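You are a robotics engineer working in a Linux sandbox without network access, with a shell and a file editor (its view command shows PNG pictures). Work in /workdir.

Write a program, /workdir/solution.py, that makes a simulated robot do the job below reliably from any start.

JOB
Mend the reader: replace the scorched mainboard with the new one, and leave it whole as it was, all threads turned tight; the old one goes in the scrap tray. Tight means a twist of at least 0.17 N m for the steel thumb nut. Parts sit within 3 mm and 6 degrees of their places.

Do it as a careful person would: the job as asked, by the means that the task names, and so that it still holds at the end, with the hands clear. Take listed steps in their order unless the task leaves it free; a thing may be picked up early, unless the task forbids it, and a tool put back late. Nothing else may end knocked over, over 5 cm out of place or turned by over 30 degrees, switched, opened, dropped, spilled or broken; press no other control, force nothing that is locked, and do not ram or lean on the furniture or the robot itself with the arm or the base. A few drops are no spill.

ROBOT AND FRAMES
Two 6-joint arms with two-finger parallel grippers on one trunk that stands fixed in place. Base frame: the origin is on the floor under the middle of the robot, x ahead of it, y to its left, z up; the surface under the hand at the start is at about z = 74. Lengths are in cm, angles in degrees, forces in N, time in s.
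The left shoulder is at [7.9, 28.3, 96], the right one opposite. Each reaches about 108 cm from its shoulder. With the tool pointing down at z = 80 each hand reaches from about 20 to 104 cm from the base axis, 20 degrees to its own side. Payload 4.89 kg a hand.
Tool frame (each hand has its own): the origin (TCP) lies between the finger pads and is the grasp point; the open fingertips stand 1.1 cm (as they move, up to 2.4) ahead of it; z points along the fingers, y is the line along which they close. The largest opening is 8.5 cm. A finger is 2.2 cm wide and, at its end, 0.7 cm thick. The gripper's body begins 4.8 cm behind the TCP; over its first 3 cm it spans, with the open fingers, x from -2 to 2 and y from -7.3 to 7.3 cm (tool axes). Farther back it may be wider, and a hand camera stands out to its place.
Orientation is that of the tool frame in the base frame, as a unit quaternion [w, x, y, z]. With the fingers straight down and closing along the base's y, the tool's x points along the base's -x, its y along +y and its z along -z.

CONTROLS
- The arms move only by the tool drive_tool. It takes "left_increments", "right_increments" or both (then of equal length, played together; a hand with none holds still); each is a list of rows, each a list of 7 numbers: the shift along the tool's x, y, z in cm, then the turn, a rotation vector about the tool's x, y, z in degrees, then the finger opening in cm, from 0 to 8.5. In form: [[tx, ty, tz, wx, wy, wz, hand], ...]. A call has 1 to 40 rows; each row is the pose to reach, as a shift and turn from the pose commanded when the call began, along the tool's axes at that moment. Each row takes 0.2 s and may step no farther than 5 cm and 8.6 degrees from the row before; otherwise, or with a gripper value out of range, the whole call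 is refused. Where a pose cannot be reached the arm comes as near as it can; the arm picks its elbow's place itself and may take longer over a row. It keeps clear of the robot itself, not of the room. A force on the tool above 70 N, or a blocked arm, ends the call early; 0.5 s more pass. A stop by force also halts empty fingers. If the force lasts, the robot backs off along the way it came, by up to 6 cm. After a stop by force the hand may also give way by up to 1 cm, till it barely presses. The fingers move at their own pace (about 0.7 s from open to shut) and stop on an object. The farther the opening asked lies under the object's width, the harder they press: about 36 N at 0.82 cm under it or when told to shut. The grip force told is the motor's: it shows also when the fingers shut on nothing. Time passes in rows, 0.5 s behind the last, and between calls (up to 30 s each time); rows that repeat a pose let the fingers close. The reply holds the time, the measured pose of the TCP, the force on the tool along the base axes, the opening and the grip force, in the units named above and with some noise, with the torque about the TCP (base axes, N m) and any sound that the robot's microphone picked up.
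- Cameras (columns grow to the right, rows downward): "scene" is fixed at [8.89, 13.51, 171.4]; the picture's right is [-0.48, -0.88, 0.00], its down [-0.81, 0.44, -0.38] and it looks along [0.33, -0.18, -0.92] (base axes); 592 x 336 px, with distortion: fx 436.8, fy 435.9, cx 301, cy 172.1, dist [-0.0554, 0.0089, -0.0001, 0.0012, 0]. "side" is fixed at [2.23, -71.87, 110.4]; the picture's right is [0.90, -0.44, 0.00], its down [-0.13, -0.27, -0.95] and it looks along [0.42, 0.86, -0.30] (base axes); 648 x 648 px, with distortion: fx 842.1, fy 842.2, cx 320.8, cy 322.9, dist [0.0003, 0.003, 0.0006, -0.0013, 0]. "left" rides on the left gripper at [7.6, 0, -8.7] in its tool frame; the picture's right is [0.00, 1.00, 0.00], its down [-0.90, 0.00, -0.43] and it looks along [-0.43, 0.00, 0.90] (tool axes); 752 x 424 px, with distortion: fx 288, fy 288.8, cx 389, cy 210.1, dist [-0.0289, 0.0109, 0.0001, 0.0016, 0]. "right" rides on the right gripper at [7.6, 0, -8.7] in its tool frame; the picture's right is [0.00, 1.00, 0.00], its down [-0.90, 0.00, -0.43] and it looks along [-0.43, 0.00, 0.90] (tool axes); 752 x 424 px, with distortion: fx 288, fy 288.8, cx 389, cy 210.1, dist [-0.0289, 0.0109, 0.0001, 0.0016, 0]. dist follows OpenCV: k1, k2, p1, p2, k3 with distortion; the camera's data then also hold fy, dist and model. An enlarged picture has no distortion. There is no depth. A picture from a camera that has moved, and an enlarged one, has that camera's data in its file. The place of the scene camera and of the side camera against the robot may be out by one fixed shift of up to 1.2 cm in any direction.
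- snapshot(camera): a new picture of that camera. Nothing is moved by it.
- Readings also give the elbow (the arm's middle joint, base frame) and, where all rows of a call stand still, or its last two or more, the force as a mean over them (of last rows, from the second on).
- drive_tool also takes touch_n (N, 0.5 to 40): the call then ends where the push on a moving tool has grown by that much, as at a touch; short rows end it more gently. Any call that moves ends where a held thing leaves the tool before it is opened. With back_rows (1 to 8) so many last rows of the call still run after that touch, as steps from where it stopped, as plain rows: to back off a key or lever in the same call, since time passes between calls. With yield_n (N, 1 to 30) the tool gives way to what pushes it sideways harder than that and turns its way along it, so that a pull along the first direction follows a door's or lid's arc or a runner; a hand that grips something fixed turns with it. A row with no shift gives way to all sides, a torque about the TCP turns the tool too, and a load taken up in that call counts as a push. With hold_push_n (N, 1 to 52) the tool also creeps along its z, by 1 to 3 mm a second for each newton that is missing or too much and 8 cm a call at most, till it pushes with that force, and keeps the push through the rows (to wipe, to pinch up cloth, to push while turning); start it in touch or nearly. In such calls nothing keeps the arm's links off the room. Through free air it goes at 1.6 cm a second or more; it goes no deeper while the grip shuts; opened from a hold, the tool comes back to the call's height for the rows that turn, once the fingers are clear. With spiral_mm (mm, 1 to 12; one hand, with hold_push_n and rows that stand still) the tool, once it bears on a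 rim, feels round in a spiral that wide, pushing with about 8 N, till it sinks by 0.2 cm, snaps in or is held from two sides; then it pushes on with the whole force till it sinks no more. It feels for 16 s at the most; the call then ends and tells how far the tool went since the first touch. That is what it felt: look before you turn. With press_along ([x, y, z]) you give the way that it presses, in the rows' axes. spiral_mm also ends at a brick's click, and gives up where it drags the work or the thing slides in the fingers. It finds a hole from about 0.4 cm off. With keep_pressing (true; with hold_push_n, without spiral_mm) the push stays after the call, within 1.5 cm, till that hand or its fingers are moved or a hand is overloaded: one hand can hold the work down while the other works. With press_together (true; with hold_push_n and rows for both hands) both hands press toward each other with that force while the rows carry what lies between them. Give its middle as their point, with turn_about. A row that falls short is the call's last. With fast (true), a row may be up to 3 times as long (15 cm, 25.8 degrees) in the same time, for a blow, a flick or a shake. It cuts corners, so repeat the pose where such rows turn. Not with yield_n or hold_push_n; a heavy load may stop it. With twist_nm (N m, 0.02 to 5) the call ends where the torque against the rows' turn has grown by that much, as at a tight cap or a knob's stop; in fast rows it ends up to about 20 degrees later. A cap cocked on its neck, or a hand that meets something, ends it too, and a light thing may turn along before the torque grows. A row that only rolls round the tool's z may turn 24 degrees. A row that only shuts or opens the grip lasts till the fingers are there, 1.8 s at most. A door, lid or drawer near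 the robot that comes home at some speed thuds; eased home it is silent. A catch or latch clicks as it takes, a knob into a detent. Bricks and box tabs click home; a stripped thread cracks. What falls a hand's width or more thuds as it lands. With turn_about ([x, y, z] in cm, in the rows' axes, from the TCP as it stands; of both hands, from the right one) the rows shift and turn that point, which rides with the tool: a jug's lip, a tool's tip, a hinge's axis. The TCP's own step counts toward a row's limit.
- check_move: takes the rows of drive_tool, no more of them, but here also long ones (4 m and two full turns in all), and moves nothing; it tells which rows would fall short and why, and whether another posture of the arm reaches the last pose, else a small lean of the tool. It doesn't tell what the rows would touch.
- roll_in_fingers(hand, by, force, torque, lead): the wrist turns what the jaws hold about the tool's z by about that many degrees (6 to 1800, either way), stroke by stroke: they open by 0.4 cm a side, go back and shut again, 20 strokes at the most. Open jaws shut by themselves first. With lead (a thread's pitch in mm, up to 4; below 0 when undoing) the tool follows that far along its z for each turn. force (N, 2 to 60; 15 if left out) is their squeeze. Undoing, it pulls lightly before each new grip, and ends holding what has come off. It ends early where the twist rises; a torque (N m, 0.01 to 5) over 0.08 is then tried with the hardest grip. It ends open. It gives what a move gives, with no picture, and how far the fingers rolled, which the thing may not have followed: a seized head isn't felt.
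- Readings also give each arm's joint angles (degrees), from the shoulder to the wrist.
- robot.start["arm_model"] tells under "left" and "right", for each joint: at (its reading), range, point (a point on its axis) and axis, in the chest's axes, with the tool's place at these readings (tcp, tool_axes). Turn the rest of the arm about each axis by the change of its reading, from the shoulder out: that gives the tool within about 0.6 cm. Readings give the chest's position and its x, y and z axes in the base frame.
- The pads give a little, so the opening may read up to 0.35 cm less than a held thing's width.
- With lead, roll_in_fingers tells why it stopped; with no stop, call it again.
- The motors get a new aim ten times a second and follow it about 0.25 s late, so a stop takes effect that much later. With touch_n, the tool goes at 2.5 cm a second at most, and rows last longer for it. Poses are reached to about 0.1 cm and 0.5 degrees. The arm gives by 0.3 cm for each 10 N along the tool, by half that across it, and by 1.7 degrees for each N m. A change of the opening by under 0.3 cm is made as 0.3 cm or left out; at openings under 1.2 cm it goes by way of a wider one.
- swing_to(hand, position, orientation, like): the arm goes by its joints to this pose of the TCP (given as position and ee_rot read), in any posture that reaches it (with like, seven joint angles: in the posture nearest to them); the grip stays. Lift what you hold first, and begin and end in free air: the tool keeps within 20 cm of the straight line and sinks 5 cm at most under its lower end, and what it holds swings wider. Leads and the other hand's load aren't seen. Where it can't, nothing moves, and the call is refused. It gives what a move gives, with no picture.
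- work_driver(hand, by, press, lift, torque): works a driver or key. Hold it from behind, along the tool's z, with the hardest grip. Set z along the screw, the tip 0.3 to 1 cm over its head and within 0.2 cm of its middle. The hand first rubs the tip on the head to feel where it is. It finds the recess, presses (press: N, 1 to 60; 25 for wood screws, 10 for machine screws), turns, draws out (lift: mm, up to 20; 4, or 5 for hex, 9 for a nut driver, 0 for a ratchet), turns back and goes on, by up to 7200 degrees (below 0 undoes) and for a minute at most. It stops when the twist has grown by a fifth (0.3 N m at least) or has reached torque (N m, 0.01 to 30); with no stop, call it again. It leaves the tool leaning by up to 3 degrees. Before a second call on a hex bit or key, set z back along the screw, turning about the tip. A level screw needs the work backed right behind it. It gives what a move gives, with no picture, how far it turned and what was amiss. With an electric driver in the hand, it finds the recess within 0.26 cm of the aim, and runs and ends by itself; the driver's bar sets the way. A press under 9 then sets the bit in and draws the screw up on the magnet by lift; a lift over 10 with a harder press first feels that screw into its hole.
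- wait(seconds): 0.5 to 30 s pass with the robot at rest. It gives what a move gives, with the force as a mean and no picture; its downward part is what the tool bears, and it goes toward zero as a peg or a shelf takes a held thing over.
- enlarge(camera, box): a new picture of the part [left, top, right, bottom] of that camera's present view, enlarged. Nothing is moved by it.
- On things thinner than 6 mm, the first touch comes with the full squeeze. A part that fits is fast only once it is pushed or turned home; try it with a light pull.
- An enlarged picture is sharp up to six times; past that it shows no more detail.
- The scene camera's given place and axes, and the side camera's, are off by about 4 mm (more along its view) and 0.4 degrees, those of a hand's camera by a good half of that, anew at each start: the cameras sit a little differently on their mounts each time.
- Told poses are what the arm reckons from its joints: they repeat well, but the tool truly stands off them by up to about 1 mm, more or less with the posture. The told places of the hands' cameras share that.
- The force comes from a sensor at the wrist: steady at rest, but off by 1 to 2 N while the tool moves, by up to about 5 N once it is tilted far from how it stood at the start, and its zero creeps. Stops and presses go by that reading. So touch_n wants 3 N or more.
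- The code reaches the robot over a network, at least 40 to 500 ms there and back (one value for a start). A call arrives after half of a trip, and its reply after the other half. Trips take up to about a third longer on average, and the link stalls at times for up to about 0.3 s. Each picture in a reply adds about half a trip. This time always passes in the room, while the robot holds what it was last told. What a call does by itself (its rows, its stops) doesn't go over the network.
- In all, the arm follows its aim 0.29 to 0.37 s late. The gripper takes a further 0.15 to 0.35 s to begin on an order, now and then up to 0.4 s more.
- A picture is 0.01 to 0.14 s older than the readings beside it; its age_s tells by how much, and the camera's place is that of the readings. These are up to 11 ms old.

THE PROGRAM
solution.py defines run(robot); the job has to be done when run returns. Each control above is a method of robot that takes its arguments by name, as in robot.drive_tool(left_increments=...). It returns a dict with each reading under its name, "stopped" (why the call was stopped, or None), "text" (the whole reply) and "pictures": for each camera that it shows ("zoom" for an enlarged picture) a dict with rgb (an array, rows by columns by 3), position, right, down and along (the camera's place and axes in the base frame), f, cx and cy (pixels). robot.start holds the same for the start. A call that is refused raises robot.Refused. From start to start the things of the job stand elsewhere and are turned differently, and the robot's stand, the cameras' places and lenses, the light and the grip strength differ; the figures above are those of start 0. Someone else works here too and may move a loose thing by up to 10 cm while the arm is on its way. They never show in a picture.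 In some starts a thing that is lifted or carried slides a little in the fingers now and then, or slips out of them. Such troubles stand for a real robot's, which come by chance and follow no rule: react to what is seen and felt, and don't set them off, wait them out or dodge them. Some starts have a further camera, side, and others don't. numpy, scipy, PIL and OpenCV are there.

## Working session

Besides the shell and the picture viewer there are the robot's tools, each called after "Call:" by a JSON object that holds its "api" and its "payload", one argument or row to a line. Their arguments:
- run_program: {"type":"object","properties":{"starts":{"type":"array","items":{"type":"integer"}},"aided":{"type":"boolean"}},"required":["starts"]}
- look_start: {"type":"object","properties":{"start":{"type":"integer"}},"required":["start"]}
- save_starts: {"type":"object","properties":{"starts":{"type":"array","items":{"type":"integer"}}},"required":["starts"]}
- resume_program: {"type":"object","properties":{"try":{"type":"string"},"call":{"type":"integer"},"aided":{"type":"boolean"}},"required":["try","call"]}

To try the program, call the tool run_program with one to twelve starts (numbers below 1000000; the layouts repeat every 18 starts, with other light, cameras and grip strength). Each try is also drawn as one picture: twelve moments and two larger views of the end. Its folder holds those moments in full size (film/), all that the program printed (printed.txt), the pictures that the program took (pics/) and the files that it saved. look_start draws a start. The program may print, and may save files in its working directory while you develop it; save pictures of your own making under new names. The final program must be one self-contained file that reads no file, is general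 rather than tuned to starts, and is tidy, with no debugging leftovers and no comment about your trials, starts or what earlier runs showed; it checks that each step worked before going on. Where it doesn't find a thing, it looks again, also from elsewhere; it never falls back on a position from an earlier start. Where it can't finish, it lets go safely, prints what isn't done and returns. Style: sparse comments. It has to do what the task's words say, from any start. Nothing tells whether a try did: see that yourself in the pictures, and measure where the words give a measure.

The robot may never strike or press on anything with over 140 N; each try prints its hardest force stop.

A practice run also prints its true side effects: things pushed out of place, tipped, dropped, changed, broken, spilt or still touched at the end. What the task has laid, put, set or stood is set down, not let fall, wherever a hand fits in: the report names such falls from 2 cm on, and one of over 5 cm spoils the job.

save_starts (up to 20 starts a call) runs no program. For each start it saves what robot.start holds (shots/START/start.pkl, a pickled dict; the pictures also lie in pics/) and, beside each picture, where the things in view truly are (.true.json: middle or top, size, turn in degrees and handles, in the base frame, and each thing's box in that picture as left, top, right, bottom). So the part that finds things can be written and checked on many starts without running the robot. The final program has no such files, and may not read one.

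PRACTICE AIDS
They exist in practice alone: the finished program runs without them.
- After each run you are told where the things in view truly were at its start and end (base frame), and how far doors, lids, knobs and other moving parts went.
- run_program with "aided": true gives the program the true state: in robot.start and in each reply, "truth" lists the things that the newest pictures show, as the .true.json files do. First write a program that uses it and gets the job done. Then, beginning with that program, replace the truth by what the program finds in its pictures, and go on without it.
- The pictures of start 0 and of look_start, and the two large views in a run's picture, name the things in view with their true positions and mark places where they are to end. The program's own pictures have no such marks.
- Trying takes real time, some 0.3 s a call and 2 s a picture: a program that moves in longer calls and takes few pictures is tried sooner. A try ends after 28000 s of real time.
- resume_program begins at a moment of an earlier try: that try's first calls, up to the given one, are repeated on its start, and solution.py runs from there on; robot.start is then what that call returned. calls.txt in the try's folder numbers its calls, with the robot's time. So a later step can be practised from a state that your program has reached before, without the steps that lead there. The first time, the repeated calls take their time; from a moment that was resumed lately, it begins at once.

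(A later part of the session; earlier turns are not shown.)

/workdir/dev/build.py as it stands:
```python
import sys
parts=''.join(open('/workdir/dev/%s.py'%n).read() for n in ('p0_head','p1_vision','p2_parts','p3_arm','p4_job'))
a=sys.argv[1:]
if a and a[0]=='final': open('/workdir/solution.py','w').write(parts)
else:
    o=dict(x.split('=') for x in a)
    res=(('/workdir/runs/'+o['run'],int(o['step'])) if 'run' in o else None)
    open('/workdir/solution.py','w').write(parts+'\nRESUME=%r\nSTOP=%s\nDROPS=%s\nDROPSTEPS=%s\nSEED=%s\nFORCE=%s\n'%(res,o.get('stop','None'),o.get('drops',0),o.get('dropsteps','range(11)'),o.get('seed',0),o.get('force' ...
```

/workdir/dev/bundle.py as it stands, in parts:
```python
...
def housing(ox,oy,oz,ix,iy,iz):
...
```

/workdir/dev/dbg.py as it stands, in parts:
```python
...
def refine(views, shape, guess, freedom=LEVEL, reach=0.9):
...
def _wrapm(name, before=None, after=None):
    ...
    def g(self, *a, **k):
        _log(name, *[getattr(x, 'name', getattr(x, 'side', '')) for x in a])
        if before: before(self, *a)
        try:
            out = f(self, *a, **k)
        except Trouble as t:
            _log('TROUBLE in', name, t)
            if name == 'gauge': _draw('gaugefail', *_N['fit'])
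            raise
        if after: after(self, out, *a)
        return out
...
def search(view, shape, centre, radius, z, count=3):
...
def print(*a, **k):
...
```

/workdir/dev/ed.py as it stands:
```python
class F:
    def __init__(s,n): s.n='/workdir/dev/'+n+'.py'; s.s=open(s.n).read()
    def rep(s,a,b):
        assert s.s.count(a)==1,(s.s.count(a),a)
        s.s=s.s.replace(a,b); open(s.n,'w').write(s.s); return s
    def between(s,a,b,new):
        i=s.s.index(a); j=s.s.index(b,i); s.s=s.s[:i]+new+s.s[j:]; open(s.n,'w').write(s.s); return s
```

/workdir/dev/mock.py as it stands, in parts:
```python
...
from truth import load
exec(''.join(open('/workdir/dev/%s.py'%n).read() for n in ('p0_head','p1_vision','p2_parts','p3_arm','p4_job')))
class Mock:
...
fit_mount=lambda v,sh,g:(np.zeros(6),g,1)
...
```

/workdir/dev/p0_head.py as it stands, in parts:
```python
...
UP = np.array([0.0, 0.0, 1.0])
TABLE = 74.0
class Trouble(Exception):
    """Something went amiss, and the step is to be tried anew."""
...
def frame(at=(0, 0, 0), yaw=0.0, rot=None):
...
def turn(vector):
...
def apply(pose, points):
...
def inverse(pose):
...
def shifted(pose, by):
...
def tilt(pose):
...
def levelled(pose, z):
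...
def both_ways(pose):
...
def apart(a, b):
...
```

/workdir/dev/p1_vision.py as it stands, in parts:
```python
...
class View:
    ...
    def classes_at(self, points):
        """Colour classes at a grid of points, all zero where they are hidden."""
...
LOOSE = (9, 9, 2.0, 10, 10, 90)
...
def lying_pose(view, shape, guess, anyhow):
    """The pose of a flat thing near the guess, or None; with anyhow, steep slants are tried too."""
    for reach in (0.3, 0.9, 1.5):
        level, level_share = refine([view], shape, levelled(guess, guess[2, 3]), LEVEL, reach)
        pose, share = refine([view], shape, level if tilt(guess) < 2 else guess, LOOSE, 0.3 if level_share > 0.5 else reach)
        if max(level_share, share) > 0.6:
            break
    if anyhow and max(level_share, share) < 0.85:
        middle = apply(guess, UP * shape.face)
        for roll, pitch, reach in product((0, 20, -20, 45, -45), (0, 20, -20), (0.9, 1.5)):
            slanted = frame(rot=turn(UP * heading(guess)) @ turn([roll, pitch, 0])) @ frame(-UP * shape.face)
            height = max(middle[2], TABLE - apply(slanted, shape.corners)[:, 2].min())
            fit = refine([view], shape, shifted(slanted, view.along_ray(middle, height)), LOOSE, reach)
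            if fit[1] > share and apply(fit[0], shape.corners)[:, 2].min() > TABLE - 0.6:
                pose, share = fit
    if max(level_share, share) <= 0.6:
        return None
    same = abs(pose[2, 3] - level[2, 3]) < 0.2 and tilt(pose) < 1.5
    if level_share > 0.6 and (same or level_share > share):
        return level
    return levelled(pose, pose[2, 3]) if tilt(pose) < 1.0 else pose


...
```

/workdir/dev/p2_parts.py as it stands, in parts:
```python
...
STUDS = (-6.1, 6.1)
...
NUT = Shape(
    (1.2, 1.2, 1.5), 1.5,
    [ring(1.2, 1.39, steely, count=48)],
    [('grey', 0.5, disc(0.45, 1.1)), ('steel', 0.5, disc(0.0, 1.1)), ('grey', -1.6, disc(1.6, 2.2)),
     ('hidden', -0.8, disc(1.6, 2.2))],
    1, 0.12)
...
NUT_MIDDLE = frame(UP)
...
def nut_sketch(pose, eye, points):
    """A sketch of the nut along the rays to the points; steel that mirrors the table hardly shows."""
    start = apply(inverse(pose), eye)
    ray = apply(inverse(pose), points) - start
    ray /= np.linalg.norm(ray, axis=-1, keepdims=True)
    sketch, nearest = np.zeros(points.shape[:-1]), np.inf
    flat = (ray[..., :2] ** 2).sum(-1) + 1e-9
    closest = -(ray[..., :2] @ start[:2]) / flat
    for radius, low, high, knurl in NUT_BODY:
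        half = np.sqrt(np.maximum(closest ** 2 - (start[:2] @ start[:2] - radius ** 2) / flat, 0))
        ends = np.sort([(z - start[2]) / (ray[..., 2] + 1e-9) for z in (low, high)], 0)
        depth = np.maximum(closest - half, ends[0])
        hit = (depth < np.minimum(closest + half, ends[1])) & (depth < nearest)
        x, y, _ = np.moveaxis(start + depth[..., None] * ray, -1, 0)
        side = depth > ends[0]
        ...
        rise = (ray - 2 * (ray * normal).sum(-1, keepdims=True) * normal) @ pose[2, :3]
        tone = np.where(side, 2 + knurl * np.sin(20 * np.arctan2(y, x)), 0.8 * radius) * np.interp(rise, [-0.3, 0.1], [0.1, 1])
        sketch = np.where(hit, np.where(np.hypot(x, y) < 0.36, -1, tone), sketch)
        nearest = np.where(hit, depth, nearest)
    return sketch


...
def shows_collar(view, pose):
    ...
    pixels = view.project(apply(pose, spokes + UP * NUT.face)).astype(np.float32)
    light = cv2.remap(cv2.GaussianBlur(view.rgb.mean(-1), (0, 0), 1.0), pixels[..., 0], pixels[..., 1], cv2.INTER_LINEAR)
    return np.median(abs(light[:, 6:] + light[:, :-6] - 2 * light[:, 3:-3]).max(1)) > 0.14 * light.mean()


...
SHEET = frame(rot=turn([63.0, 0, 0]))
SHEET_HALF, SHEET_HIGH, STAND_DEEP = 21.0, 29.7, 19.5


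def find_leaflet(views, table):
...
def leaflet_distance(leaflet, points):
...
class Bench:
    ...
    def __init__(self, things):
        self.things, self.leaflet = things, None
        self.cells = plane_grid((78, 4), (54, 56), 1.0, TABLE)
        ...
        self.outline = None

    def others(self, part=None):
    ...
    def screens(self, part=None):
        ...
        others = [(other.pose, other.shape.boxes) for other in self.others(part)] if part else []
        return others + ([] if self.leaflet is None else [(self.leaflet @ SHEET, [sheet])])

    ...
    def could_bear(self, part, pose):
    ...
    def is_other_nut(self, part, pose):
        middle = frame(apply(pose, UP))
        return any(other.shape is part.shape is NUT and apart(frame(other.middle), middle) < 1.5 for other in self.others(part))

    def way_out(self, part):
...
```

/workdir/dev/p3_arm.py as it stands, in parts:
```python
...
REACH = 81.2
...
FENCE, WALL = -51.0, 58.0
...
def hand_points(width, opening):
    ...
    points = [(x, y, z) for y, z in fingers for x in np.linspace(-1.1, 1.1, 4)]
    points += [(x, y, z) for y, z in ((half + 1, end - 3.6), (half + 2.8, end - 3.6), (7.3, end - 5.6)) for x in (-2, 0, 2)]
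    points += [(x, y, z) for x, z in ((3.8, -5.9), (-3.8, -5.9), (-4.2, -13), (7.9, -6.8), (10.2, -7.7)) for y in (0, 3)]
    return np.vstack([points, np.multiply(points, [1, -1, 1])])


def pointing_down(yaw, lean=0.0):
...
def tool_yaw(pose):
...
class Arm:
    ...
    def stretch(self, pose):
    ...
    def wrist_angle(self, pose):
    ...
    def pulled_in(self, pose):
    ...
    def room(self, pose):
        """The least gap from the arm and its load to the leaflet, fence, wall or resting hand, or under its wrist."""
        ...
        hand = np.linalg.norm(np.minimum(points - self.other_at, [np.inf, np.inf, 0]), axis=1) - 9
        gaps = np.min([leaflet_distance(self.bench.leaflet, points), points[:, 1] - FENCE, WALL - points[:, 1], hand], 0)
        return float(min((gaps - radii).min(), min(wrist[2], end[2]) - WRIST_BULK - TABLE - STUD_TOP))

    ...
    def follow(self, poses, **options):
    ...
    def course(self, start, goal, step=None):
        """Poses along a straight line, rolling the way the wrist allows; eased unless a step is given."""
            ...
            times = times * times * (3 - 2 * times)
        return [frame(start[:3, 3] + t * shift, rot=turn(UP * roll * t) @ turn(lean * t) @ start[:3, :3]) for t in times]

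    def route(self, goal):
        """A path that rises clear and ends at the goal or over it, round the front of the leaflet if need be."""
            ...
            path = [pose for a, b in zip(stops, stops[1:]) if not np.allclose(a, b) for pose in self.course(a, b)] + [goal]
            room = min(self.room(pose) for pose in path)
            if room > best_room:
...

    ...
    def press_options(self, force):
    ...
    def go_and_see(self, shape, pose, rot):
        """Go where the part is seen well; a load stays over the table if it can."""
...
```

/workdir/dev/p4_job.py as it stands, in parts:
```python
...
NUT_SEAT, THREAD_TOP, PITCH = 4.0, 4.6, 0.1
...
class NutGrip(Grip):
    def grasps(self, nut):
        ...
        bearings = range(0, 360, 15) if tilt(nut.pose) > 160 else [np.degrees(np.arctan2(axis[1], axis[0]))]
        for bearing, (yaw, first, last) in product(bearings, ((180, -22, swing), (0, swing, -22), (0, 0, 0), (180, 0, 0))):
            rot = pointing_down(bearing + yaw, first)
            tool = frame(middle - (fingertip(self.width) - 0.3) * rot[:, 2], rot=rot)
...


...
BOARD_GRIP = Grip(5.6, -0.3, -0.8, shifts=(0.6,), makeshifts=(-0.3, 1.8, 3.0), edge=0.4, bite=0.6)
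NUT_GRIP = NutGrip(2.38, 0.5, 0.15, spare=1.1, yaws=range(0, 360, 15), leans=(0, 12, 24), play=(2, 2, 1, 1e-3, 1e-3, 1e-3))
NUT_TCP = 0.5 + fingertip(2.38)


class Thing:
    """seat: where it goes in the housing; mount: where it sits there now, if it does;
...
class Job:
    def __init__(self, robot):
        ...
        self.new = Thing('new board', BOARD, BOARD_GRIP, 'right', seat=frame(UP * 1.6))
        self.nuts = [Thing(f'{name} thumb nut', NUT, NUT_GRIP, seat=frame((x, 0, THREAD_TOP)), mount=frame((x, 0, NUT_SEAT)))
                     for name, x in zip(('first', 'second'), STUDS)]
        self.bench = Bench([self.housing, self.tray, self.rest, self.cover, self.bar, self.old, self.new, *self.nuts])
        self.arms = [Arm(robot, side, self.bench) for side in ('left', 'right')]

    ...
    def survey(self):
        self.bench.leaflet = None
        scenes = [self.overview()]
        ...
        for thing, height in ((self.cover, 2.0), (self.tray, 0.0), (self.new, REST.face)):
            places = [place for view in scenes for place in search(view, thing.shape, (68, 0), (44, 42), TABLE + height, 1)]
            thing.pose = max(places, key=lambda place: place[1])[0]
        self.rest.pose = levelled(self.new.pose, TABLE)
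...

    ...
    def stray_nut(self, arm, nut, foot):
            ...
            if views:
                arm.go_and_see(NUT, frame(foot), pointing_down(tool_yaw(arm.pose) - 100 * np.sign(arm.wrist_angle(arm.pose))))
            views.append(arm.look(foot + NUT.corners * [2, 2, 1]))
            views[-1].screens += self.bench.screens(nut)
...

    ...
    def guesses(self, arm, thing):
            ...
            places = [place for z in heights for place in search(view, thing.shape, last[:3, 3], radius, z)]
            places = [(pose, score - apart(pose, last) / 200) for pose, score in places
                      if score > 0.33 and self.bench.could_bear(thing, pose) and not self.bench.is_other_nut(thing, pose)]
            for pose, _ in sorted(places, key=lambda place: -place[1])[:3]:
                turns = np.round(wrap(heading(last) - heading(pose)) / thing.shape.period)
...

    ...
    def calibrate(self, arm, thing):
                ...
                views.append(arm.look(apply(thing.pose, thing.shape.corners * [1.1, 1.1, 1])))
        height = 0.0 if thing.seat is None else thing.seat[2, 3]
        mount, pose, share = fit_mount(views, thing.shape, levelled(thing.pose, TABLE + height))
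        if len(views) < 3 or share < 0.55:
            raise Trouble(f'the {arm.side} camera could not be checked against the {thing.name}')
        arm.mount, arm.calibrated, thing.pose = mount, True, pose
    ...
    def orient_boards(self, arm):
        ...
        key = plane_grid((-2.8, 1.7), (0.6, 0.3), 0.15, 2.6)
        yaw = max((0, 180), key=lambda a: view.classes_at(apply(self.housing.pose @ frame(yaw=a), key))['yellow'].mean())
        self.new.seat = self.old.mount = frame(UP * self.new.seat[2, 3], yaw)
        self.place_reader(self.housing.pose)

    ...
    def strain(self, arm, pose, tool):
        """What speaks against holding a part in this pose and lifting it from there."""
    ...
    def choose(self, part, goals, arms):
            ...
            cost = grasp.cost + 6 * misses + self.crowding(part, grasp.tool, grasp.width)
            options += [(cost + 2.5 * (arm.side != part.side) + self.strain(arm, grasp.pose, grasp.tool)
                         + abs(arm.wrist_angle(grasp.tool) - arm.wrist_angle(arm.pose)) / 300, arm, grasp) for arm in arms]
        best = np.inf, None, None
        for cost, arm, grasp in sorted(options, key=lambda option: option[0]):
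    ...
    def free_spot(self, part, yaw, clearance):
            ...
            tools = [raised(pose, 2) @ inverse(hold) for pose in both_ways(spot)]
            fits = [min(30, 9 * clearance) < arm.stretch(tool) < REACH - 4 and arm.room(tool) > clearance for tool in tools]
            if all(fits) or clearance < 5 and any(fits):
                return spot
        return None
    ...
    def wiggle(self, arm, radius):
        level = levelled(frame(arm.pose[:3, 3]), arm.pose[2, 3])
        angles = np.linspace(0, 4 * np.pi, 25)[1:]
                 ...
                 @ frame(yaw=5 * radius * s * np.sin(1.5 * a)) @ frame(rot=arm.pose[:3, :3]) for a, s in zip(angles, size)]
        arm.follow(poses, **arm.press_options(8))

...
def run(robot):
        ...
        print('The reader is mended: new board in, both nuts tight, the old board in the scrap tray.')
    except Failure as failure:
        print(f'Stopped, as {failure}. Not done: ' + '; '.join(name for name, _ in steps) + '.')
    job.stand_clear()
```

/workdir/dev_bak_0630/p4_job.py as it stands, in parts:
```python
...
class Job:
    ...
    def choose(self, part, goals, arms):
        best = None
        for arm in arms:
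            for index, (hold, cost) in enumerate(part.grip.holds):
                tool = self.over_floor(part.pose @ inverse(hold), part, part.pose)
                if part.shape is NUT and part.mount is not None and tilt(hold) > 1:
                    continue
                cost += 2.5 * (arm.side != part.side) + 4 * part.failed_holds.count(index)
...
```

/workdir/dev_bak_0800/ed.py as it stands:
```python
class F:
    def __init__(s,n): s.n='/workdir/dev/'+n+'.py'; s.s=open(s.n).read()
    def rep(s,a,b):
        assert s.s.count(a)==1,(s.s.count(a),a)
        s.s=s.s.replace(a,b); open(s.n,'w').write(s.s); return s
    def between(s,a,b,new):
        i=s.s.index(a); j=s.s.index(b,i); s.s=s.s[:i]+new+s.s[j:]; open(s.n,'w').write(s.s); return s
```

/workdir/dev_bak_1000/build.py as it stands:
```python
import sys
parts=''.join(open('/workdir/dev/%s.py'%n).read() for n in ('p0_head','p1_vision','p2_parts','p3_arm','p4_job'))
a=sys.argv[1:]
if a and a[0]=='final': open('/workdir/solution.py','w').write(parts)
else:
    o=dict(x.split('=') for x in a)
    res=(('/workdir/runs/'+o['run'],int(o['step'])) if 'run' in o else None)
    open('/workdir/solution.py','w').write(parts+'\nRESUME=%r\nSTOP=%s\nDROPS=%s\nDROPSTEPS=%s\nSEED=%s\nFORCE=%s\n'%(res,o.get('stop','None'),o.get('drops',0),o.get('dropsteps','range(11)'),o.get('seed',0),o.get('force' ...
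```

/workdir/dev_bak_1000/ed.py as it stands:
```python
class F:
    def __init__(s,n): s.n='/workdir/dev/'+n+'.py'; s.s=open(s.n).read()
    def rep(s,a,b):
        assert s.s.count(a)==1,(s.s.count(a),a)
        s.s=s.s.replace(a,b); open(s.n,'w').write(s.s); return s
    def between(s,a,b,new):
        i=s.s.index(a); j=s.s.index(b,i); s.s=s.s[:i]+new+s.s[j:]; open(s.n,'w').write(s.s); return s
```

```bash
cd /workdir/dev && cp -r /workdir/dev /workdir/dev_bak_1100 && python - <<'E'
from ed import F
f=F('p1_vision')
f.rep("""        pose, share = refine([view], shape, level if tilt(guess) < 2 else guess, LOOSE, 0.3 if level_share > 0.5 else reach)
""","""        start = level if tilt(guess) < 2 else guess
        pose, share = refine([view], shape, start, LOOSE, 0.3 if level_share > 0.5 else reach)
""")
f=F('p2_parts')
f.rep("""        tone = np.where(side, 2 + knurl * np.sin(20 * np.arctan2(y, x)), 0.8 * radius) * np.interp(rise, [-0.3, 0.1], [0.1, 1])
""","""        tone = np.where(side, 2 + knurl * np.sin(20 * np.arctan2(y, x)), 0.8 * radius)
        tone = tone * np.interp(rise, [-0.3, 0.1], [0.1, 1])
""")
f.rep("""    light = cv2.remap(cv2.GaussianBlur(view.rgb.mean(-1), (0, 0), 1.0), pixels[..., 0], pixels[..., 1], cv2.INTER_LINEAR)
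""","""    grey = cv2.GaussianBlur(view.rgb.mean(-1), (0, 0), 1.0)
    light = cv2.remap(grey, pixels[..., 0], pixels[..., 1], cv2.INTER_LINEAR)
""")
f.rep("""        middle = frame(apply(pose, UP))
        return any(other.shape is part.shape is NUT and apart(frame(other.middle), middle) < 1.5 for other in self.others(part))
""","""        nuts = [other for other in self.others(part) if other.shape is NUT]
        return part.shape is NUT and any(apart(nut.pose @ NUT_MIDDLE, pose @ NUT_MIDDLE) < 1.5 for nut in nuts)
""")
f.rep("""SHEET_HALF, SHEET_HIGH, STAND_DEEP = 21.0, 29.7, 19.5
""","""SHEET_HALF, SHEET_HIGH, STAND_DEEP = 21.0, 29.7, 19.5
FAR_AWAY = frame((1000, 0, 0), -90)
""")
f.rep("self.things, self.leaflet = things, None","self.things, self.leaflet = things, FAR_AWAY")
f.rep("return others + ([] if self.leaflet is None else [(self.leaflet @ SHEET, [sheet])])","return others + [(self.leaflet @ SHEET, [sheet])]")
f=F('p3_arm')
f.rep("""    points += [(x, y, z) for y, z in ((half + 1, end - 3.6), (half + 2.8, end - 3.6), (7.3, end - 5.6)) for x in (-2, 0, 2)]
    points += [(x, y, z) for x, z in ((3.8, -5.9), (-3.8, -5.9), (-4.2, -13), (7.9, -6.8), (10.2, -7.7)) for y in (0, 3)]
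""","""    knuckles = (half + 1, end - 3.6), (half + 2.8, end - 3.6), (7.3, end - 5.6)
    body = (3.8, -5.9), (-3.8, -5.9), (-4.2, -13), (7.9, -6.8), (10.2, -7.7)
    points += [(x, y, z) for y, z in knuckles for x in (-2, 0, 2)] + [(x, y, z) for x, z in body for y in (0, 3)]
""")
f.rep("""        gaps = np.min([leaflet_distance(self.bench.leaflet, points), points[:, 1] - FENCE, WALL - points[:, 1], hand], 0)
""","""        leaflet = leaflet_distance(self.bench.leaflet, points)
        gaps = np.min([leaflet, points[:, 1] - FENCE, WALL - points[:, 1], hand], 0)
""")
f.rep("""        return [frame(start[:3, 3] + t * shift, rot=turn(UP * roll * t) @ turn(lean * t) @ start[:3, :3]) for t in times]
""","""        at, rot = start[:3, 3], start[:3, :3]
        return [frame(at + t * shift, rot=turn(UP * roll * t) @ turn(lean * t) @ rot) for t in times]
""")
f.between("""            if before:
                leaflet = self.bench.leaflet""","""            room = min(self.room(pose) for pose in path)""","""            if before:
                stops[2:2] = [self.before_leaflet(pose, before) for pose in stops[1:]]
            legs = [self.course(a, b) for a, b in zip(stops, stops[1:]) if not np.allclose(a, b)]
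            path = [pose for leg in legs for pose in leg] + [goal]
""")
f.rep("""    def route(self, goal):""","""    def before_leaflet(self, pose, gap):
        leaflet = self.bench.leaflet
        back = max(0, gap + (inverse(leaflet) @ pose)[1, 3])
        return self.pulled_in(shifted(pose, -back * leaflet[:3, 1]))

    def route(self, goal):""")
f=F('p4_job')
f.rep("""        for bearing, (yaw, first, last) in product(bearings, ((180, -22, swing), (0, swing, -22), (0, 0, 0), (180, 0, 0))):
""","""        moves = (180, -22, swing), (0, swing, -22), (0, 0, 0), (180, 0, 0)
        for bearing, (yaw, first, last) in product(bearings, moves):
""")
f.rep("""NUT_GRIP = NutGrip(2.38, 0.5, 0.15, spare=1.1, yaws=range(0, 360, 15), leans=(0, 12, 24), play=(2, 2, 1, 1e-3, 1e-3, 1e-3))
""","""NUT_GRIP = NutGrip(2.38, 0.5, 0.15, spare=1.1, yaws=range(0, 360, 15), leans=(0, 12, 24),
                   play=(2, 2, 1, 1e-3, 1e-3, 1e-3))
""")
f.rep("""        self.nuts = [Thing(f'{name} thumb nut', NUT, NUT_GRIP, seat=frame((x, 0, THREAD_TOP)), mount=frame((x, 0, NUT_SEAT)))
                     for name, x in zip(('first', 'second'), STUDS)]
""","""        self.nuts = [Thing(f'{name} thumb nut', NUT, NUT_GRIP, seat=frame((x, 0, THREAD_TOP)),
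                           mount=frame((x, 0, NUT_SEAT))) for name, x in zip(('first', 'second'), STUDS)]
""")
f.rep("""            places = [place for view in scenes for place in search(view, thing.shape, (68, 0), (44, 42), TABLE + height, 1)]
""","""            places = [search(view, thing.shape, (68, 0), (44, 42), TABLE + height, 1)[0] for view in scenes]
""")
f.rep("""                arm.go_and_see(NUT, frame(foot), pointing_down(tool_yaw(arm.pose) - 100 * np.sign(arm.wrist_angle(arm.pose))))
""","""                yaw = tool_yaw(arm.pose) - 100 * np.sign(arm.wrist_angle(arm.pose))
                arm.go_and_see(NUT, frame(foot), pointing_down(yaw))
""")
f.rep("""            places = [(pose, score - apart(pose, last) / 200) for pose, score in places
                      if score > 0.33 and self.bench.could_bear(thing, pose) and not self.bench.is_other_nut(thing, pose)]
""","""            places = [(pose, score - apart(pose, last) / 200) for pose, score in places if score > 0.33
                      and self.bench.could_bear(thing, pose) and not self.bench.is_other_nut(thing, pose)]
""")
f.rep("""        yaw = max((0, 180), key=lambda a: view.classes_at(apply(self.housing.pose @ frame(yaw=a), key))['yellow'].mean())
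        self.new.seat = self.old.mount = frame(UP * self.new.seat[2, 3], yaw)
""","""        yellow = [view.classes_at(apply(pose, key))['yellow'].mean() for pose in both_ways(self.housing.pose)]
        self.new.seat = self.old.mount = frame(UP * self.new.seat[2, 3], 180 * int(np.argmax(yellow)))
""")
f.rep("""            options += [(cost + 2.5 * (arm.side != part.side) + self.strain(arm, grasp.pose, grasp.tool)
                         + abs(arm.wrist_angle(grasp.tool) - arm.wrist_angle(arm.pose)) / 300, arm, grasp) for arm in arms]
""","""            for arm in arms:
                roll = abs(arm.wrist_angle(grasp.tool) - arm.wrist_angle(arm.pose))
                effort = 2.5 * (arm.side != part.side) + self.strain(arm, grasp.pose, grasp.tool) + roll / 300
                options.append((cost + effort, arm, grasp))
""")
f.rep("""            fits = [min(30, 9 * clearance) < arm.stretch(tool) < REACH - 4 and arm.room(tool) > clearance for tool in tools]
""","""            fits = [min(30, 9 * clearance) < arm.stretch(tool) < REACH - 4 and arm.room(tool) > clearance
                    for tool in tools]
""")
f.between("""        level = levelled(frame(arm.pose[:3, 3]), arm.pose[2, 3])""","""        arm.follow(poses, **arm.press_options(8))""","""        poses = []
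        for angle in np.linspace(0, 4 * np.pi, 25)[1:]:
            size = radius * min(np.sin(angle / 4) * 2, 1)
            at = arm.pose[:3, 3] + size * np.array([np.cos(angle), np.sin(angle), 0])
            poses.append(frame(at, rot=turn(UP * 5 * size * np.sin(1.5 * angle)) @ arm.pose[:3, :3]))
""")
f.s=f.s.replace("self.bench.leaflet = None","self.bench.leaflet = FAR_AWAY"); open(f.n,'w').write(f.s)
f.rep("""        height = 0.0 if thing.seat is None else thing.seat[2, 3]
        mount, pose, share = fit_mount(views, thing.shape, levelled(thing.pose, TABLE + height))
        if len(views) < 3 or share < 0.55:
""","""        if len(views) < 3:
            raise Trouble(f'the {arm.side} camera cannot get round the {thing.name}')
        height = 0.0 if thing.seat is None else thing.seat[2, 3]
        mount, pose, share = fit_mount(views, thing.shape, levelled(thing.pose, TABLE + height))
        if share < 0.55:
""")
f.rep("""    except Failure as failure:
        print(f'Stopped""","""    except (Failure, robot.Refused) as failure:
        print(f'Stopped""")
E
awk 'length>120 {print FILENAME":"FNR": "$0}' p*.py; grep -n "leaflet is None\|leaflet = " p*.py; sed -n 1,60p mock.py | cut -c1-160
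```

```text
p2_parts.py:253:        self.things, self.leaflet = things, FAR_AWAY
p2_parts.py:295:        self.leaflet = find_leaflet(views, self.cells[np.outer(solid.any(1), solid.any(0))])
p3_arm.py:106:        leaflet = leaflet_distance(self.bench.leaflet, points)
p3_arm.py:171:        leaflet = self.bench.leaflet
p4_job.py:113:        self.bench.leaflet = FAR_AWAY
p4_job.py:118:        self.bench.leaflet = FAR_AWAY
import sys,time
from truth import load
exec(''.join(open('/workdir/dev/%s.py'%n).read() for n in ('p0_head','p1_vision','p2_parts','p3_arm','p4_job')))
class Mock:
    class Refused(Exception): pass
    def __init__(s,start):
        s.start=start; s.r=dict(start); s.clock=0; s.job=None; s.minroom=99; s.maxstretch=0; s.maxw=0
    def snapshot(s,camera): return {'pictures':{camera:s.start['pictures'][camera]}}
    def drive_tool(s,left_increments=None,right_increments=None,**o):
        side='left' if left_increments else 'right'; rows=left_increments or right_increments
        arm=s.job.arms[side=='right']; assert 0<len(rows)<=40
        prev=np.zeros(6); w=arm.wrist_angle(arm.pose)
        for r in rows:
            r=np.array(r[:6]); d=r-prev; pure=np.allclose(d[[0,1,3,4]],0)
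            assert np.linalg.norm(d[:3])<=5 and np.linalg.norm(d[3:])<=(24 if pure else 8.6),(d,len(rows))
            prev=r; p=nudged(arm.pose,r)
            
            if arm.room(p)<s.minroom: s.minroom=arm.room(p); s.where=(side,p[:3,3].round(1),round(180-tilt(p)),round(arm.wrist_angle(p)),arm.links(p)[2].round(1
            s.maxstretch=max(s.maxstretch,arm.stretch(p))
            w+=wrap(arm.wrist_angle(p)-w); s.maxw=max(s.maxw,abs(w))
        s.clock+=0.2*len(rows)+0.8
        q=Rotation.from_matrix(p[:3,:3]).as_quat()
        s.r[side+'_position']=p[:3,3]; s.r[side+'_ee_rot']=[q[3],*q[:3]]; s.r[side+'_finger_gap']=rows[-1][6]; s.r['stopped']=None; s.r[side+'_grasp_force']=30
        return s.r
Arm.grips=lambda s,a,b:True
_f=Arm.feel
def feel(s,goal,step,force):
    up={0.12:0.8,0.15:0.7}.get(step,0); _f(s,raised(goal,up),step,force); return up>0
Arm.feel=feel
_r=Arm.roll
def roll(s,*a,**o): _r(s,*a,**o); return 'twist_nm' in o
Arm.roll=roll
Job.measure=lambda s,arm,t,g,a=False:g
Job.gauge=lambda s,arm:None
Job.turn_tight=lambda s,a,n:n.mount[2,3]<4.01
Job.orient_boards=lambda s,arm:None
fit_mount=lambda v,sh,g:(np.zeros(6),g,1)
_l=Arm.look
def look(s,points=None,at_load=False):
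    v=_l(s); 
    if s.robot.clock>15: v.screens=[(np.eye(4),[((-999,)*3,(999,)*3)])]; v.sees=lambda p:np.zeros(p.shape[:-1],bool)
    return v
Arm.look=look
_rr=Job.reach_round
def rr(s,arm,part,goals):
    g=_rr(s,arm,part,goals); c=s.crowding(part,g.tool,g.width); s.note.append('%s:%s%d'%(part.name.split()[-1][:3],arm.side[0],180.5-tilt(arm.pose))+('(%.1f)'%c
Job.reach_round=rr
ims=[]
for st in map(int,sys.argv[1:]):
    d,T=load(st); m=Mock(d); job=m.job=Job(m); job.note=[]; t=time.time()
    steps=job.steps(); steps[0][1](); spots=[(p.name.split()[-1],p.spot) for p in job.bench.things if p.spot is not None]
    job.new.pose=levelled(frame(T['mainboard'][0],T['mainboard'][1]-90),75.4); job.rest.pose=levelled(job.new.pose,74); job.tray.pose=levelled(frame(*T['scrap t
    v=job.overview(); im=np.clip(v.rgb,0,255).astype('u1').copy()
    for p in job.bench.things:
        if p.spot is not None: cv2.polylines(im,[v.project(apply(p.spot,p.shape.corners[::2])).astype('i')],True,(255,0,0),2)
    ims.append(cv2.resize(im,(390,222),interpolation=cv2.INTER_AREA))
    m.clock=16
    try:
        for n,f in steps[1:]: f()
        job.stand_clear()
```

```bash
cd /workdir/dev && python - <<'E'
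from ed import F
f=F('p4_job')
f.rep("""            except Trouble as trouble:
                troubles += 1""","""            except (Trouble, ValueError) as trouble:
                troubles += 1""")
E
(python mock.py 0 1 2 3 4 5 6 7 8 > /tmp/m1b.txt 2>&1 & python mock.py 9 10 11 12 13 14 15 16 17 > /tmp/m2b.txt 2>&1; wait); diff <(cat /tmp/m1.txt /tmp/m2.txt | sed 's/cpu [0-9]*//') <(cat /tmp/m1b.txt /tmp/m2b.txt| sed 's/cpu [0-9]*//') && echo same; python build.py drops=1 seed=3
```

```text
same
```

Call:
{"api": "run_program", "payload": {
  "starts": [1036,1037,1038,1039,1040,1041,1042,1043,1044,1045,1046,1047]
}}

```text
start 1036: the program ran to its end; ended at 1065 s after 469 calls; force stops 0; side effects: none; picture: runs/029_start1036/film.png
truly, at the start (base frame, cm): reader housing middle [65.8, 14.2, 76.7], turned -99.0 degrees; mainboard middle [73.3, -11.6, 75.9], turned -17.0 degrees; yellow cover middle [65.9, 14.9, 77.8], turned -99.0 degrees; steel thumb nut middle [66.8, 20.9, 78.8], turned -99.0 degrees; steel thumb nut middle [65.0, 8.8, 78.8], turned -99.0 degrees; scrap tray top [56.0, -20.3, 74.4], turned -90.0 degrees; scrap tray middle [56.0, -20.3, 75.3], turned -90.0 degrees; spare rest middle [73.3, -11.6, 74.7], turned -107.0 degrees
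truly, at the end (base frame, cm): reader housing middle [65.8, 13.4, 76.7], turned -99.0 degrees; mainboard middle [66.0, 14.1, 76.1], turned -9.0 degrees; white clamp bar middle [65.9, 14.1, 77.1], turned -99.0 degrees; yellow cover middle [65.9, 14.1, 77.8], turned -99.0 degrees; steel thumb nut middle [66.9, 20.1, 78.8], turned -11.0 degrees; steel thumb nut middle [65.0, 8.1, 78.8], turned -13.0 degrees; scorched mainboard middle [56.0, -20.3, 74.9], turned -90.0 degrees; scrap tray top [56.0, -20.3, 74.4], turned -90.0 degrees; scrap tray middle [56.0, -20.3, 75.3], turned -90.0 degrees; spare rest middle [73.1, -11.6, 74.7], turned -106.0 degrees
The reader is mended: new board in, both nuts tight, the old board in the scrap tray.
slips 9 calls 469 clock 1065.4 cpu 57

start 1037: the program ran to its end; ended at 993 s after 459 calls; force stops 0; side effects: none; picture: runs/029_start1037/film.png
truly, at the start (base frame, cm): reader housing middle [77.8, 0.9, 76.7], turned -123.0 degrees; mainboard middle [98.6, -20.1, 75.9], turned -16.0 degrees; yellow cover middle [78.2, 1.5, 77.8], turned -123.0 degrees; steel thumb nut middle [81.4, 6.6, 78.8], turned -123.0 degrees; steel thumb nut middle [74.9, -3.7, 78.8], turned -123.0 degrees; scrap tray top [76.0, -20.3, 74.4], turned -90.0 degrees; scrap tray middle [76.0, -20.3, 75.3], turned -90.0 degrees; spray bottle middle [43.0, -68.0, 93.5], turned -110.0 degrees; spare rest middle [98.6, -20.1, 74.7], turned -106.0 degrees; leaflet middle [103.4, 12.7, 87.3], turned -86.0 degrees
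truly, at the end (base frame, cm): reader housing middle [77.5, 0.9, 76.7], turned -122.0 degrees; mainboard middle [77.9, 1.5, 76.1], turned -32.0 degrees; white clamp bar middle [77.8, 1.4, 77.1], turned -122.0 degrees; yellow cover middle [77.8, 1.5, 77.8], turned -122.0 degrees; steel thumb nut middle [81.1, 6.7, 78.8], turned -56.0 degrees; steel thumb nut middle [74.6, -3.7, 78.8], turned -177.0 degrees; scorched mainboard middle [76.1, -20.3, 74.9], turned -90.0 degrees; scrap tray top [76.0, -20.3, 74.4], turned -90.0 degrees; spray bottle trigger middle [44.2, -64.6, 102.5], turned to -0.0 degrees (shut 0.0, open 20.0); spray bottle middle [43.0, -68.0, 93.5], turned -110.0 degrees; scrap tray middle [76.0, -20.3, 75.3], turned -90.0 degrees
truly, parts that move: spray bottle trigger turns from 0 (shut) to 20 (open) degrees: -0 at the start, -0 to -0 on the way, -0 at the end
Trying again: the cover is no longer where it was.
The reader is mended: new board in, both nuts tight, the old board in the scrap tray.
slips 9 calls 459 clock 992.8 cpu 46

start 1038: the program ran to its end; ended at 1205 s after 510 calls; force stops 0; side effects: none; picture: runs/029_start1038/film.png
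truly, at the start (base frame, cm): reader housing middle [52.0, 12.4, 76.7], turned -111.0 degrees; mainboard middle [65.4, -8.4, 75.9], turned 12.0 degrees; yellow cover middle [52.3, 13.0, 77.8], turned -111.0 degrees; steel thumb nut middle [54.4, 18.7, 78.8], turned -111.0 degrees; steel thumb nut middle [50.1, 7.3, 78.8], turned -111.0 degrees; scrap tray top [49.7, -13.9, 74.4], turned 92.0 degrees; spare rest middle [65.4, -8.4, 74.7], turned -78.0 degrees; scrap tray middle [49.7, -13.9, 75.3], turned 92.0 degrees; leaflet middle [84.5, 2.9, 87.3], turned -79.0 degrees
truly, at the end (base frame, cm): reader housing middle [52.3, 12.5, 76.7], turned -111.0 degrees; mainboard middle [52.6, 13.1, 76.1], turned -21.0 degrees; yellow cover middle [52.5, 13.1, 77.8], turned -112.0 degrees; steel thumb nut middle [54.8, 18.8, 78.8], turned -2.0 degrees; steel thumb nut middle [50.4, 7.5, 78.8], turned -89.0 degrees; scorched mainboard middle [49.8, -13.9, 74.9], turned -88.0 degrees; scrap tray top [49.7, -13.9, 74.4], turned 92.0 degrees; scrap tray middle [49.7, -13.9, 75.3], turned 92.0 degrees; spare rest middle [65.3, -8.5, 74.7], turned -78.0 degrees
The reader is mended: new board in, both nuts tight, the old board in the scrap tray.
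slips 10 calls 510 clock 1205.4 cpu 53

start 1039: the program ran to its end; ended at 1130 s after 467 calls; force stops 0; side effects: none; picture: runs/029_start1039/film.png
truly, at the start (base frame, cm): reader housing middle [40.1, 15.2, 76.7], turned -95.0 degrees; mainboard middle [54.0, -9.4, 75.9], turned -24.0 degrees; yellow cover middle [40.1, 15.8, 77.8], turned -95.0 degrees; steel thumb nut middle [40.7, 21.9, 78.8], turned -95.0 degrees; steel thumb nut middle [39.6, 9.7, 78.8], turned -95.0 degrees; scrap tray top [38.6, -9.0, 74.4], turned 18.0 degrees; spare rest middle [54.0, -9.4, 74.7], turned -114.0 degrees; leaflet middle [74.2, 7.0, 87.3], turned -80.0 degrees; scrap tray middle [38.6, -9.0, 75.3], turned 18.0 degrees
truly, at the end (base frame, cm): reader housing middle [40.3, 15.2, 76.7], turned -95.0 degrees; mainboard middle [40.4, 15.8, 76.1], turned -5.0 degrees; white clamp bar middle [40.4, 15.9, 77.1], turned -95.0 degrees; yellow cover middle [40.4, 15.9, 77.8], turned -96.0 degrees; steel thumb nut middle [40.9, 22.0, 78.8], turned -17.0 degrees; steel thumb nut middle [39.8, 9.8, 78.8], turned -17.0 degrees; scorched mainboard middle [38.6, -9.1, 74.9], turned 18.0 degrees; scrap tray top [38.6, -9.0, 74.4], turned 18.0 degrees; scrap tray middle [38.6, -9.0, 75.3], turned 18.0 degrees; spare rest middle [54.0, -9.4, 74.7], turned -114.0 degrees
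The reader is mended: new board in, both nuts tight, the old board in the scrap tray.
slips 10 calls 467 clock 1130.1 cpu 42

start 1040: the program ran to its end; ended at 996 s after 495 calls; force stops 0; side effects: none; picture: runs/029_start1040/film.png
truly, at the start (base frame, cm): reader housing middle [62.9, 14.6, 76.7], turned -83.0 degrees; mainboard middle [68.1, -14.2, 75.9], turned 2.0 degrees; yellow cover middle [62.8, 15.3, 77.8], turned -83.0 degrees; steel thumb nut middle [62.1, 21.3, 78.8], turned -83.0 degrees; steel thumb nut middle [63.5, 9.2, 78.8], turned -83.0 degrees; scrap tray top [53.5, -9.0, 74.4], turned -40.0 degrees; spare rest middle [68.1, -14.2, 74.7], turned -88.0 degrees; leaflet middle [84.6, -3.7, 87.3], turned -84.0 degrees; scrap tray middle [53.5, -9.0, 75.3], turned -40.0 degrees
truly, at the end (base frame, cm): reader housing middle [62.2, 14.7, 76.7], turned -84.0 degrees; mainboard middle [62.2, 15.3, 76.1], turned 6.0 degrees; white clamp bar middle [62.2, 15.3, 77.1], turned -84.0 degrees; yellow cover middle [62.1, 15.3, 77.8], turned -84.0 degrees; steel thumb nut middle [61.5, 21.4, 78.8], turned 4.0 degrees; steel thumb nut middle [62.8, 9.3, 78.8], turned 46.0 degrees; scorched mainboard middle [53.4, -9.0, 74.9], turned -39.0 degrees; scrap tray top [53.5, -9.0, 74.4], turned -40.0 degrees; scrap tray middle [53.5, -9.0, 75.3], turned -40.0 degrees; spare rest middle [68.1, -14.2, 74.7], turned -88.0 degrees
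Trying again: the place for the cover is not free.
The reader is mended: new board in, both nuts tight, the old board in the scrap tray.
slips 10 calls 495 clock 996.3 cpu 47

start 1041: the program ran to its end; ended at 1386 s after 567 calls; force stops 0; side effects: none; picture: runs/029_start1041/film.png
truly, at the start (base frame, cm): reader housing middle [86.9, 0.3, 76.7], turned -95.0 degrees; mainboard middle [87.8, -19.6, 75.9], turned 10.0 degrees; yellow cover middle [86.9, 1.0, 77.8], turned -95.0 degrees; steel thumb nut middle [87.5, 7.1, 78.8], turned -95.0 degrees; steel thumb nut middle [86.3, -5.1, 78.8], turned -95.0 degrees; scrap tray top [76.0, -20.3, 74.4], turned -90.0 degrees; scrap tray middle [76.0, -20.3, 75.3], turned -90.0 degrees; spare rest middle [87.8, -19.6, 74.7], turned -80.0 degrees
truly, at the end (base frame, cm): reader housing middle [86.8, 0.0, 76.7], turned -93.0 degrees; mainboard middle [86.9, 0.6, 76.1], turned -3.0 degrees; white clamp bar middle [86.9, 0.6, 77.1], turned -93.0 degrees; yellow cover middle [86.9, 0.6, 77.8], turned -93.0 degrees; steel thumb nut middle [87.2, 6.7, 78.8], turned 2.0 degrees; steel thumb nut middle [86.6, -5.5, 78.8], turned 2.0 degrees; scorched mainboard middle [76.1, -21.0, 74.9], turned 90.0 degrees; scrap tray top [76.0, -20.9, 74.4], turned -90.0 degrees; spray bottle middle [43.0, -68.0, 93.5], turned -110.0 degrees; scrap tray middle [76.0, -20.9, 75.3], turned -90.0 degrees
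Trying again: the fingers did not get hold of the scorched board.
The reader is mended: new board in, both nuts tight, the old board in the scrap tray.
slips 10 calls 567 clock 1386.1 cpu 67

start 1042: the program ran to its end; ended at 1107 s after 444 calls; force stops 0; side effects: none; picture: runs/029_start1042/film.png
truly, at the start (base frame, cm): reader housing middle [50.1, 10.9, 76.7], turned -83.0 degrees; mainboard middle [51.5, -9.6, 75.9], turned -22.0 degrees; yellow cover middle [50.0, 11.6, 77.8], turned -83.0 degrees; steel thumb nut middle [49.3, 17.6, 78.8], turned -83.0 degrees; steel thumb nut middle [50.7, 5.5, 78.8], turned -83.0 degrees; scrap tray top [34.5, -0.4, 74.4], turned -91.0 degrees; leaflet middle [70.5, 0.6, 87.3], turned -84.0 degrees; spare rest middle [51.5, -9.6, 74.7], turned -112.0 degrees; scrap tray middle [34.5, -0.4, 75.3], turned -91.0 degrees
truly, at the end (base frame, cm): reader housing middle [49.1, 13.6, 76.7], turned -78.0 degrees; mainboard middle [48.9, 14.2, 76.1], turned 12.0 degrees; white clamp bar middle [59.4, 30.0, 74.4], turned -124.0 degrees; yellow cover middle [47.0, 35.0, 75.8], turned -84.0 degrees; steel thumb nut middle [44.1, 23.1, 74.7], turned -14.0 degrees; steel thumb nut middle [37.0, 14.0, 74.7], turned 5.0 degrees; scorched mainboard middle [34.4, -0.5, 74.9], turned 89.0 degrees; scrap tray top [34.5, -0.4, 74.4], turned -91.0 degrees; spare rest middle [51.5, -9.6, 74.7], turned -112.0 degrees; scrap tray middle [34.5, -0.4, 75.3], turned -91.0 degrees; leaflet middle [70.5, 0.6, 87.3], turned -84.0 degrees
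Trying again: the clamp bar did not go down into its place.
Trying again: the clamp bar did not go down into its place.
Trying again: the clamp bar did not go down into its place.
Trying again: the clamp bar did not go down into its place.
Trying again: the clamp bar did not go down into its place.
Trying again: the clamp bar did not go down into its place.
Trying again: the clamp bar did not go down into its place.
Trying again: the clamp bar did not go down into its place.
Stopped, as the clamp bar did not go down into its place. Not done: fit the clamp bar; fit the cover; screw the first thumb nut tight; screw the second thumb nut tight.
slips 7 calls 444 clock 1107.3 cpu 56

start 1043: the program ran to its end; ended at 1029 s after 453 calls; force stops 0; side effects: none; picture: runs/029_start1043/film.png
truly, at the start (base frame, cm): reader housing middle [70.8, 17.2, 76.7], turned -93.0 degrees; mainboard middle [77.3, -10.2, 75.9], turned -26.0 degrees; yellow cover middle [70.8, 17.8, 77.8], turned -93.0 degrees; steel thumb nut middle [71.2, 23.9, 78.8], turned -93.0 degrees; steel thumb nut middle [70.5, 11.7, 78.8], turned -93.0 degrees; scrap tray top [61.0, -20.3, 74.4], turned -90.0 degrees; scrap tray middle [61.0, -20.3, 75.3], turned -90.0 degrees; spare rest middle [77.3, -10.2, 74.7], turned -116.0 degrees; leaflet middle [93.9, -7.2, 87.3], turned -92.0 degrees
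truly, at the end (base frame, cm): reader housing middle [70.3, 18.5, 76.7], turned -91.0 degrees; mainboard middle [70.3, 19.1, 76.1], turned 0.0 degrees; white clamp bar middle [56.0, 19.9, 74.4], turned -91.0 degrees; yellow cover middle [89.0, 34.1, 75.8], turned -90.0 degrees; steel thumb nut middle [56.1, 2.8, 74.7], turned 67.0 degrees; steel thumb nut middle [66.1, 0.1, 74.7], turned -16.0 degrees; scorched mainboard middle [61.2, -20.2, 74.9], turned 90.0 degrees; scrap tray top [61.0, -20.3, 74.4], turned -90.0 degrees; scrap tray middle [61.0, -20.3, 75.3], turned -90.0 degrees
Trying again: the clamp bar did not go down into its place.
Trying again: the clamp bar did not go down into its place.
Trying again: the clamp bar did not go down into its place.
Trying again: the clamp bar did not go down into its place.
Trying again: the clamp bar did not go down into its place.
Trying again: the clamp bar did not go down into its place.
Trying again: the clamp bar did not go down into its place.
Trying again: the clamp bar did not go down into its place.
Trying again: the clamp bar did not go down into its place.
Stopped, as the clamp bar did not go down into its place. Not done: fit the clamp bar; fit the cover; screw the first thumb nut tight; screw the second thumb nut tight.
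slips 5 calls 453 clock 1029.0 cpu 52

start 1044: the program ran to its end; ended at 1364 s after 557 calls; force stops 0; side effects: none; picture: runs/029_start1044/film.png
truly, at the start (base frame, cm): reader housing middle [39.4, 14.5, 76.7], turned -117.0 degrees; mainboard middle [40.0, -5.5, 75.9], turned -3.0 degrees; yellow cover middle [39.7, 15.1, 77.8], turned -117.0 degrees; steel thumb nut middle [42.5, 20.6, 78.8], turned -117.0 degrees; steel thumb nut middle [37.0, 9.7, 78.8], turned -117.0 degrees; scrap tray top [36.0, -20.3, 74.4], turned -90.0 degrees; leaflet middle [72.7, 16.3, 87.3], turned -74.0 degrees; spare rest middle [40.0, -5.5, 74.7], turned -93.0 degrees; scrap tray middle [36.0, -20.3, 75.3], turned -90.0 degrees
truly, at the end (base frame, cm): reader housing middle [39.0, 15.6, 76.7], turned -114.0 degrees; mainboard middle [39.2, 16.1, 76.1], turned -23.0 degrees; white clamp bar middle [39.2, 16.1, 77.1], turned -114.0 degrees; yellow cover middle [39.2, 16.1, 77.8], turned -114.0 degrees; steel thumb nut middle [41.7, 21.8, 78.8], turned -69.0 degrees; steel thumb nut middle [36.8, 10.6, 78.8], turned -168.0 degrees; scorched mainboard middle [36.0, -20.3, 74.9], turned -90.0 degrees; scrap tray top [36.0, -20.3, 74.4], turned -90.0 degrees; scrap tray middle [36.0, -20.3, 75.3], turned -90.0 degrees; spare rest middle [40.0, -5.5, 74.7], turned -93.0 degrees; leaflet middle [72.7, 16.3, 87.3], turned -74.0 degrees
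Trying again: the scorched board had to be drawn into the open.
Trying again: the scorched board had to be drawn into the open.
Trying again: the scorched board had to be drawn into the open.
Trying again: the scorched board had to be drawn into the open.
Trying again: the scorched board had to be drawn into the open.
Trying again: the fingers did not get hold of the scorched board.
The reader is mended: new board in, both nuts tight, the old board in the scrap tray.
slips 9 calls 557 clock 1364.2 cpu 57

start 1045: the program ran to its end; ended at 960 s after 449 calls; force stops 0; side effects: none; picture: runs/029_start1045/film.png
truly, at the start (base frame, cm): reader housing middle [63.3, 9.2, 76.7], turned -109.0 degrees; mainboard middle [74.4, -18.9, 75.9], turned 8.0 degrees; yellow cover middle [63.5, 9.8, 77.8], turned -109.0 degrees; steel thumb nut middle [65.5, 15.6, 78.8], turned -109.0 degrees; steel thumb nut middle [61.5, 4.0, 78.8], turned -109.0 degrees; scrap tray top [51.0, -20.3, 74.4], turned -90.0 degrees; scrap tray middle [51.0, -20.3, 75.3], turned -90.0 degrees; spare rest middle [74.4, -18.9, 74.7], turned -82.0 degrees
truly, at the end (base frame, cm): reader housing middle [63.6, 8.8, 76.7], turned -109.0 degrees; mainboard middle [63.7, 9.4, 76.1], turned -19.0 degrees; white clamp bar middle [63.7, 9.4, 77.1], turned -109.0 degrees; yellow cover middle [63.8, 9.4, 77.8], turned -109.0 degrees; steel thumb nut middle [65.8, 15.2, 78.8], turned -19.0 degrees; steel thumb nut middle [61.8, 3.7, 78.8], turned -12.0 degrees; scorched mainboard middle [51.1, -20.3, 74.9], turned -90.0 degrees; scrap tray top [51.0, -20.3, 74.4], turned -90.0 degrees; scrap tray middle [51.0, -20.3, 75.3], turned -90.0 degrees; spare rest middle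 [74.4, -18.9, 74.7], turned -82.0 degrees
The reader is mended: new board in, both nuts tight, the old board in the scrap tray.
slips 10 calls 449 clock 959.7 cpu 37

start 1046: the program ran to its end; ended at 1233 s after 475 calls; force stops 0; side effects: none; picture: runs/029_start1046/film.png
truly, at the start (base frame, cm): reader housing middle [37.2, 19.5, 76.7], turned -48.0 degrees; mainboard middle [44.4, -17.4, 75.9], turned 1.0 degrees; yellow cover middle [36.7, 20.0, 77.8], turned -48.0 degrees; steel thumb nut middle [32.7, 24.5, 78.8], turned -48.0 degrees; steel thumb nut middle [40.8, 15.5, 78.8], turned -48.0 degrees; scrap tray top [42.8, -1.7, 74.4], turned -173.0 degrees; scrap tray middle [42.8, -1.7, 75.3], turned -173.0 degrees; leaflet middle [71.9, 2.4, 87.3], turned -82.0 degrees; spare rest middle [44.4, -17.4, 74.7], turned -89.0 degrees
truly, at the end (base frame, cm): reader housing middle [37.5, 19.2, 76.7], turned -49.0 degrees; mainboard middle [37.0, 19.7, 76.1], turned 41.0 degrees; white clamp bar middle [37.0, 19.7, 77.1], turned -49.0 degrees; yellow cover middle [37.0, 19.6, 77.8], turned -49.0 degrees; steel thumb nut middle [33.0, 24.3, 78.8], turned 64.0 degrees; steel thumb nut middle [41.0, 15.1, 78.8], turned 5.0 degrees; scorched mainboard middle [42.8, -1.8, 74.9], turned 7.0 degrees; scrap tray top [42.8, -1.7, 74.4], turned -173.0 degrees; spare rest middle [44.4, -17.4, 74.7], turned -89.0 degrees; scrap tray middle [42.8, -1.7, 75.3], turned -173.0 degrees
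Trying again: the place for the clamp bar is not free.
Trying again: the clamp bar is no longer where it was.
The reader is mended: new board in, both nuts tight, the old board in the scrap tray.
slips 9 calls 475 clock 1232.9 cpu 46

start 1047: the program ran to its end; ended at 1355 s after 531 calls; force stops 0; side effects: none; picture: runs/029_start1047/film.png
truly, at the start (base frame, cm): reader housing middle [44.3, 6.6, 76.7], turned -134.0 degrees; mainboard middle [53.4, -10.9, 75.9], turned -1.0 degrees; yellow cover middle [44.7, 7.1, 77.8], turned -134.0 degrees; steel thumb nut middle [49.0, 11.4, 78.8], turned -134.0 degrees; steel thumb nut middle [40.4, 2.7, 78.8], turned -134.0 degrees; scrap tray top [36.0, -20.3, 74.4], turned -90.0 degrees; spare rest middle [53.4, -10.9, 74.7], turned -91.0 degrees; leaflet middle [71.8, 7.1, 87.3], turned -97.0 degrees; scrap tray middle [36.0, -20.3, 75.3], turned -90.0 degrees
truly, at the end (base frame, cm): reader housing middle [44.8, 6.1, 76.7], turned -136.0 degrees; mainboard middle [45.2, 6.5, 76.1], turned -46.0 degrees; white clamp bar middle [45.2, 6.5, 77.1], turned -136.0 degrees; yellow cover middle [45.3, 6.5, 77.8], turned -136.0 degrees; steel thumb nut middle [49.6, 10.7, 78.8], turned -89.0 degrees; steel thumb nut middle [40.8, 2.3, 78.8], turned 32.0 degrees; scorched mainboard middle [36.0, -20.3, 74.9], turned -90.0 degrees; scrap tray top [36.0, -20.3, 74.4], turned -90.0 degrees; scrap tray middle [36.0, -20.3, 75.3], turned -90.0 degrees; spare rest middle [53.3, -10.8, 74.7], turned -91.0 degrees
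The reader is mended: new board in, both nuts tight, the old board in the scrap tray.
slips 10 calls 531 clock 1355.2 cpu 40
```

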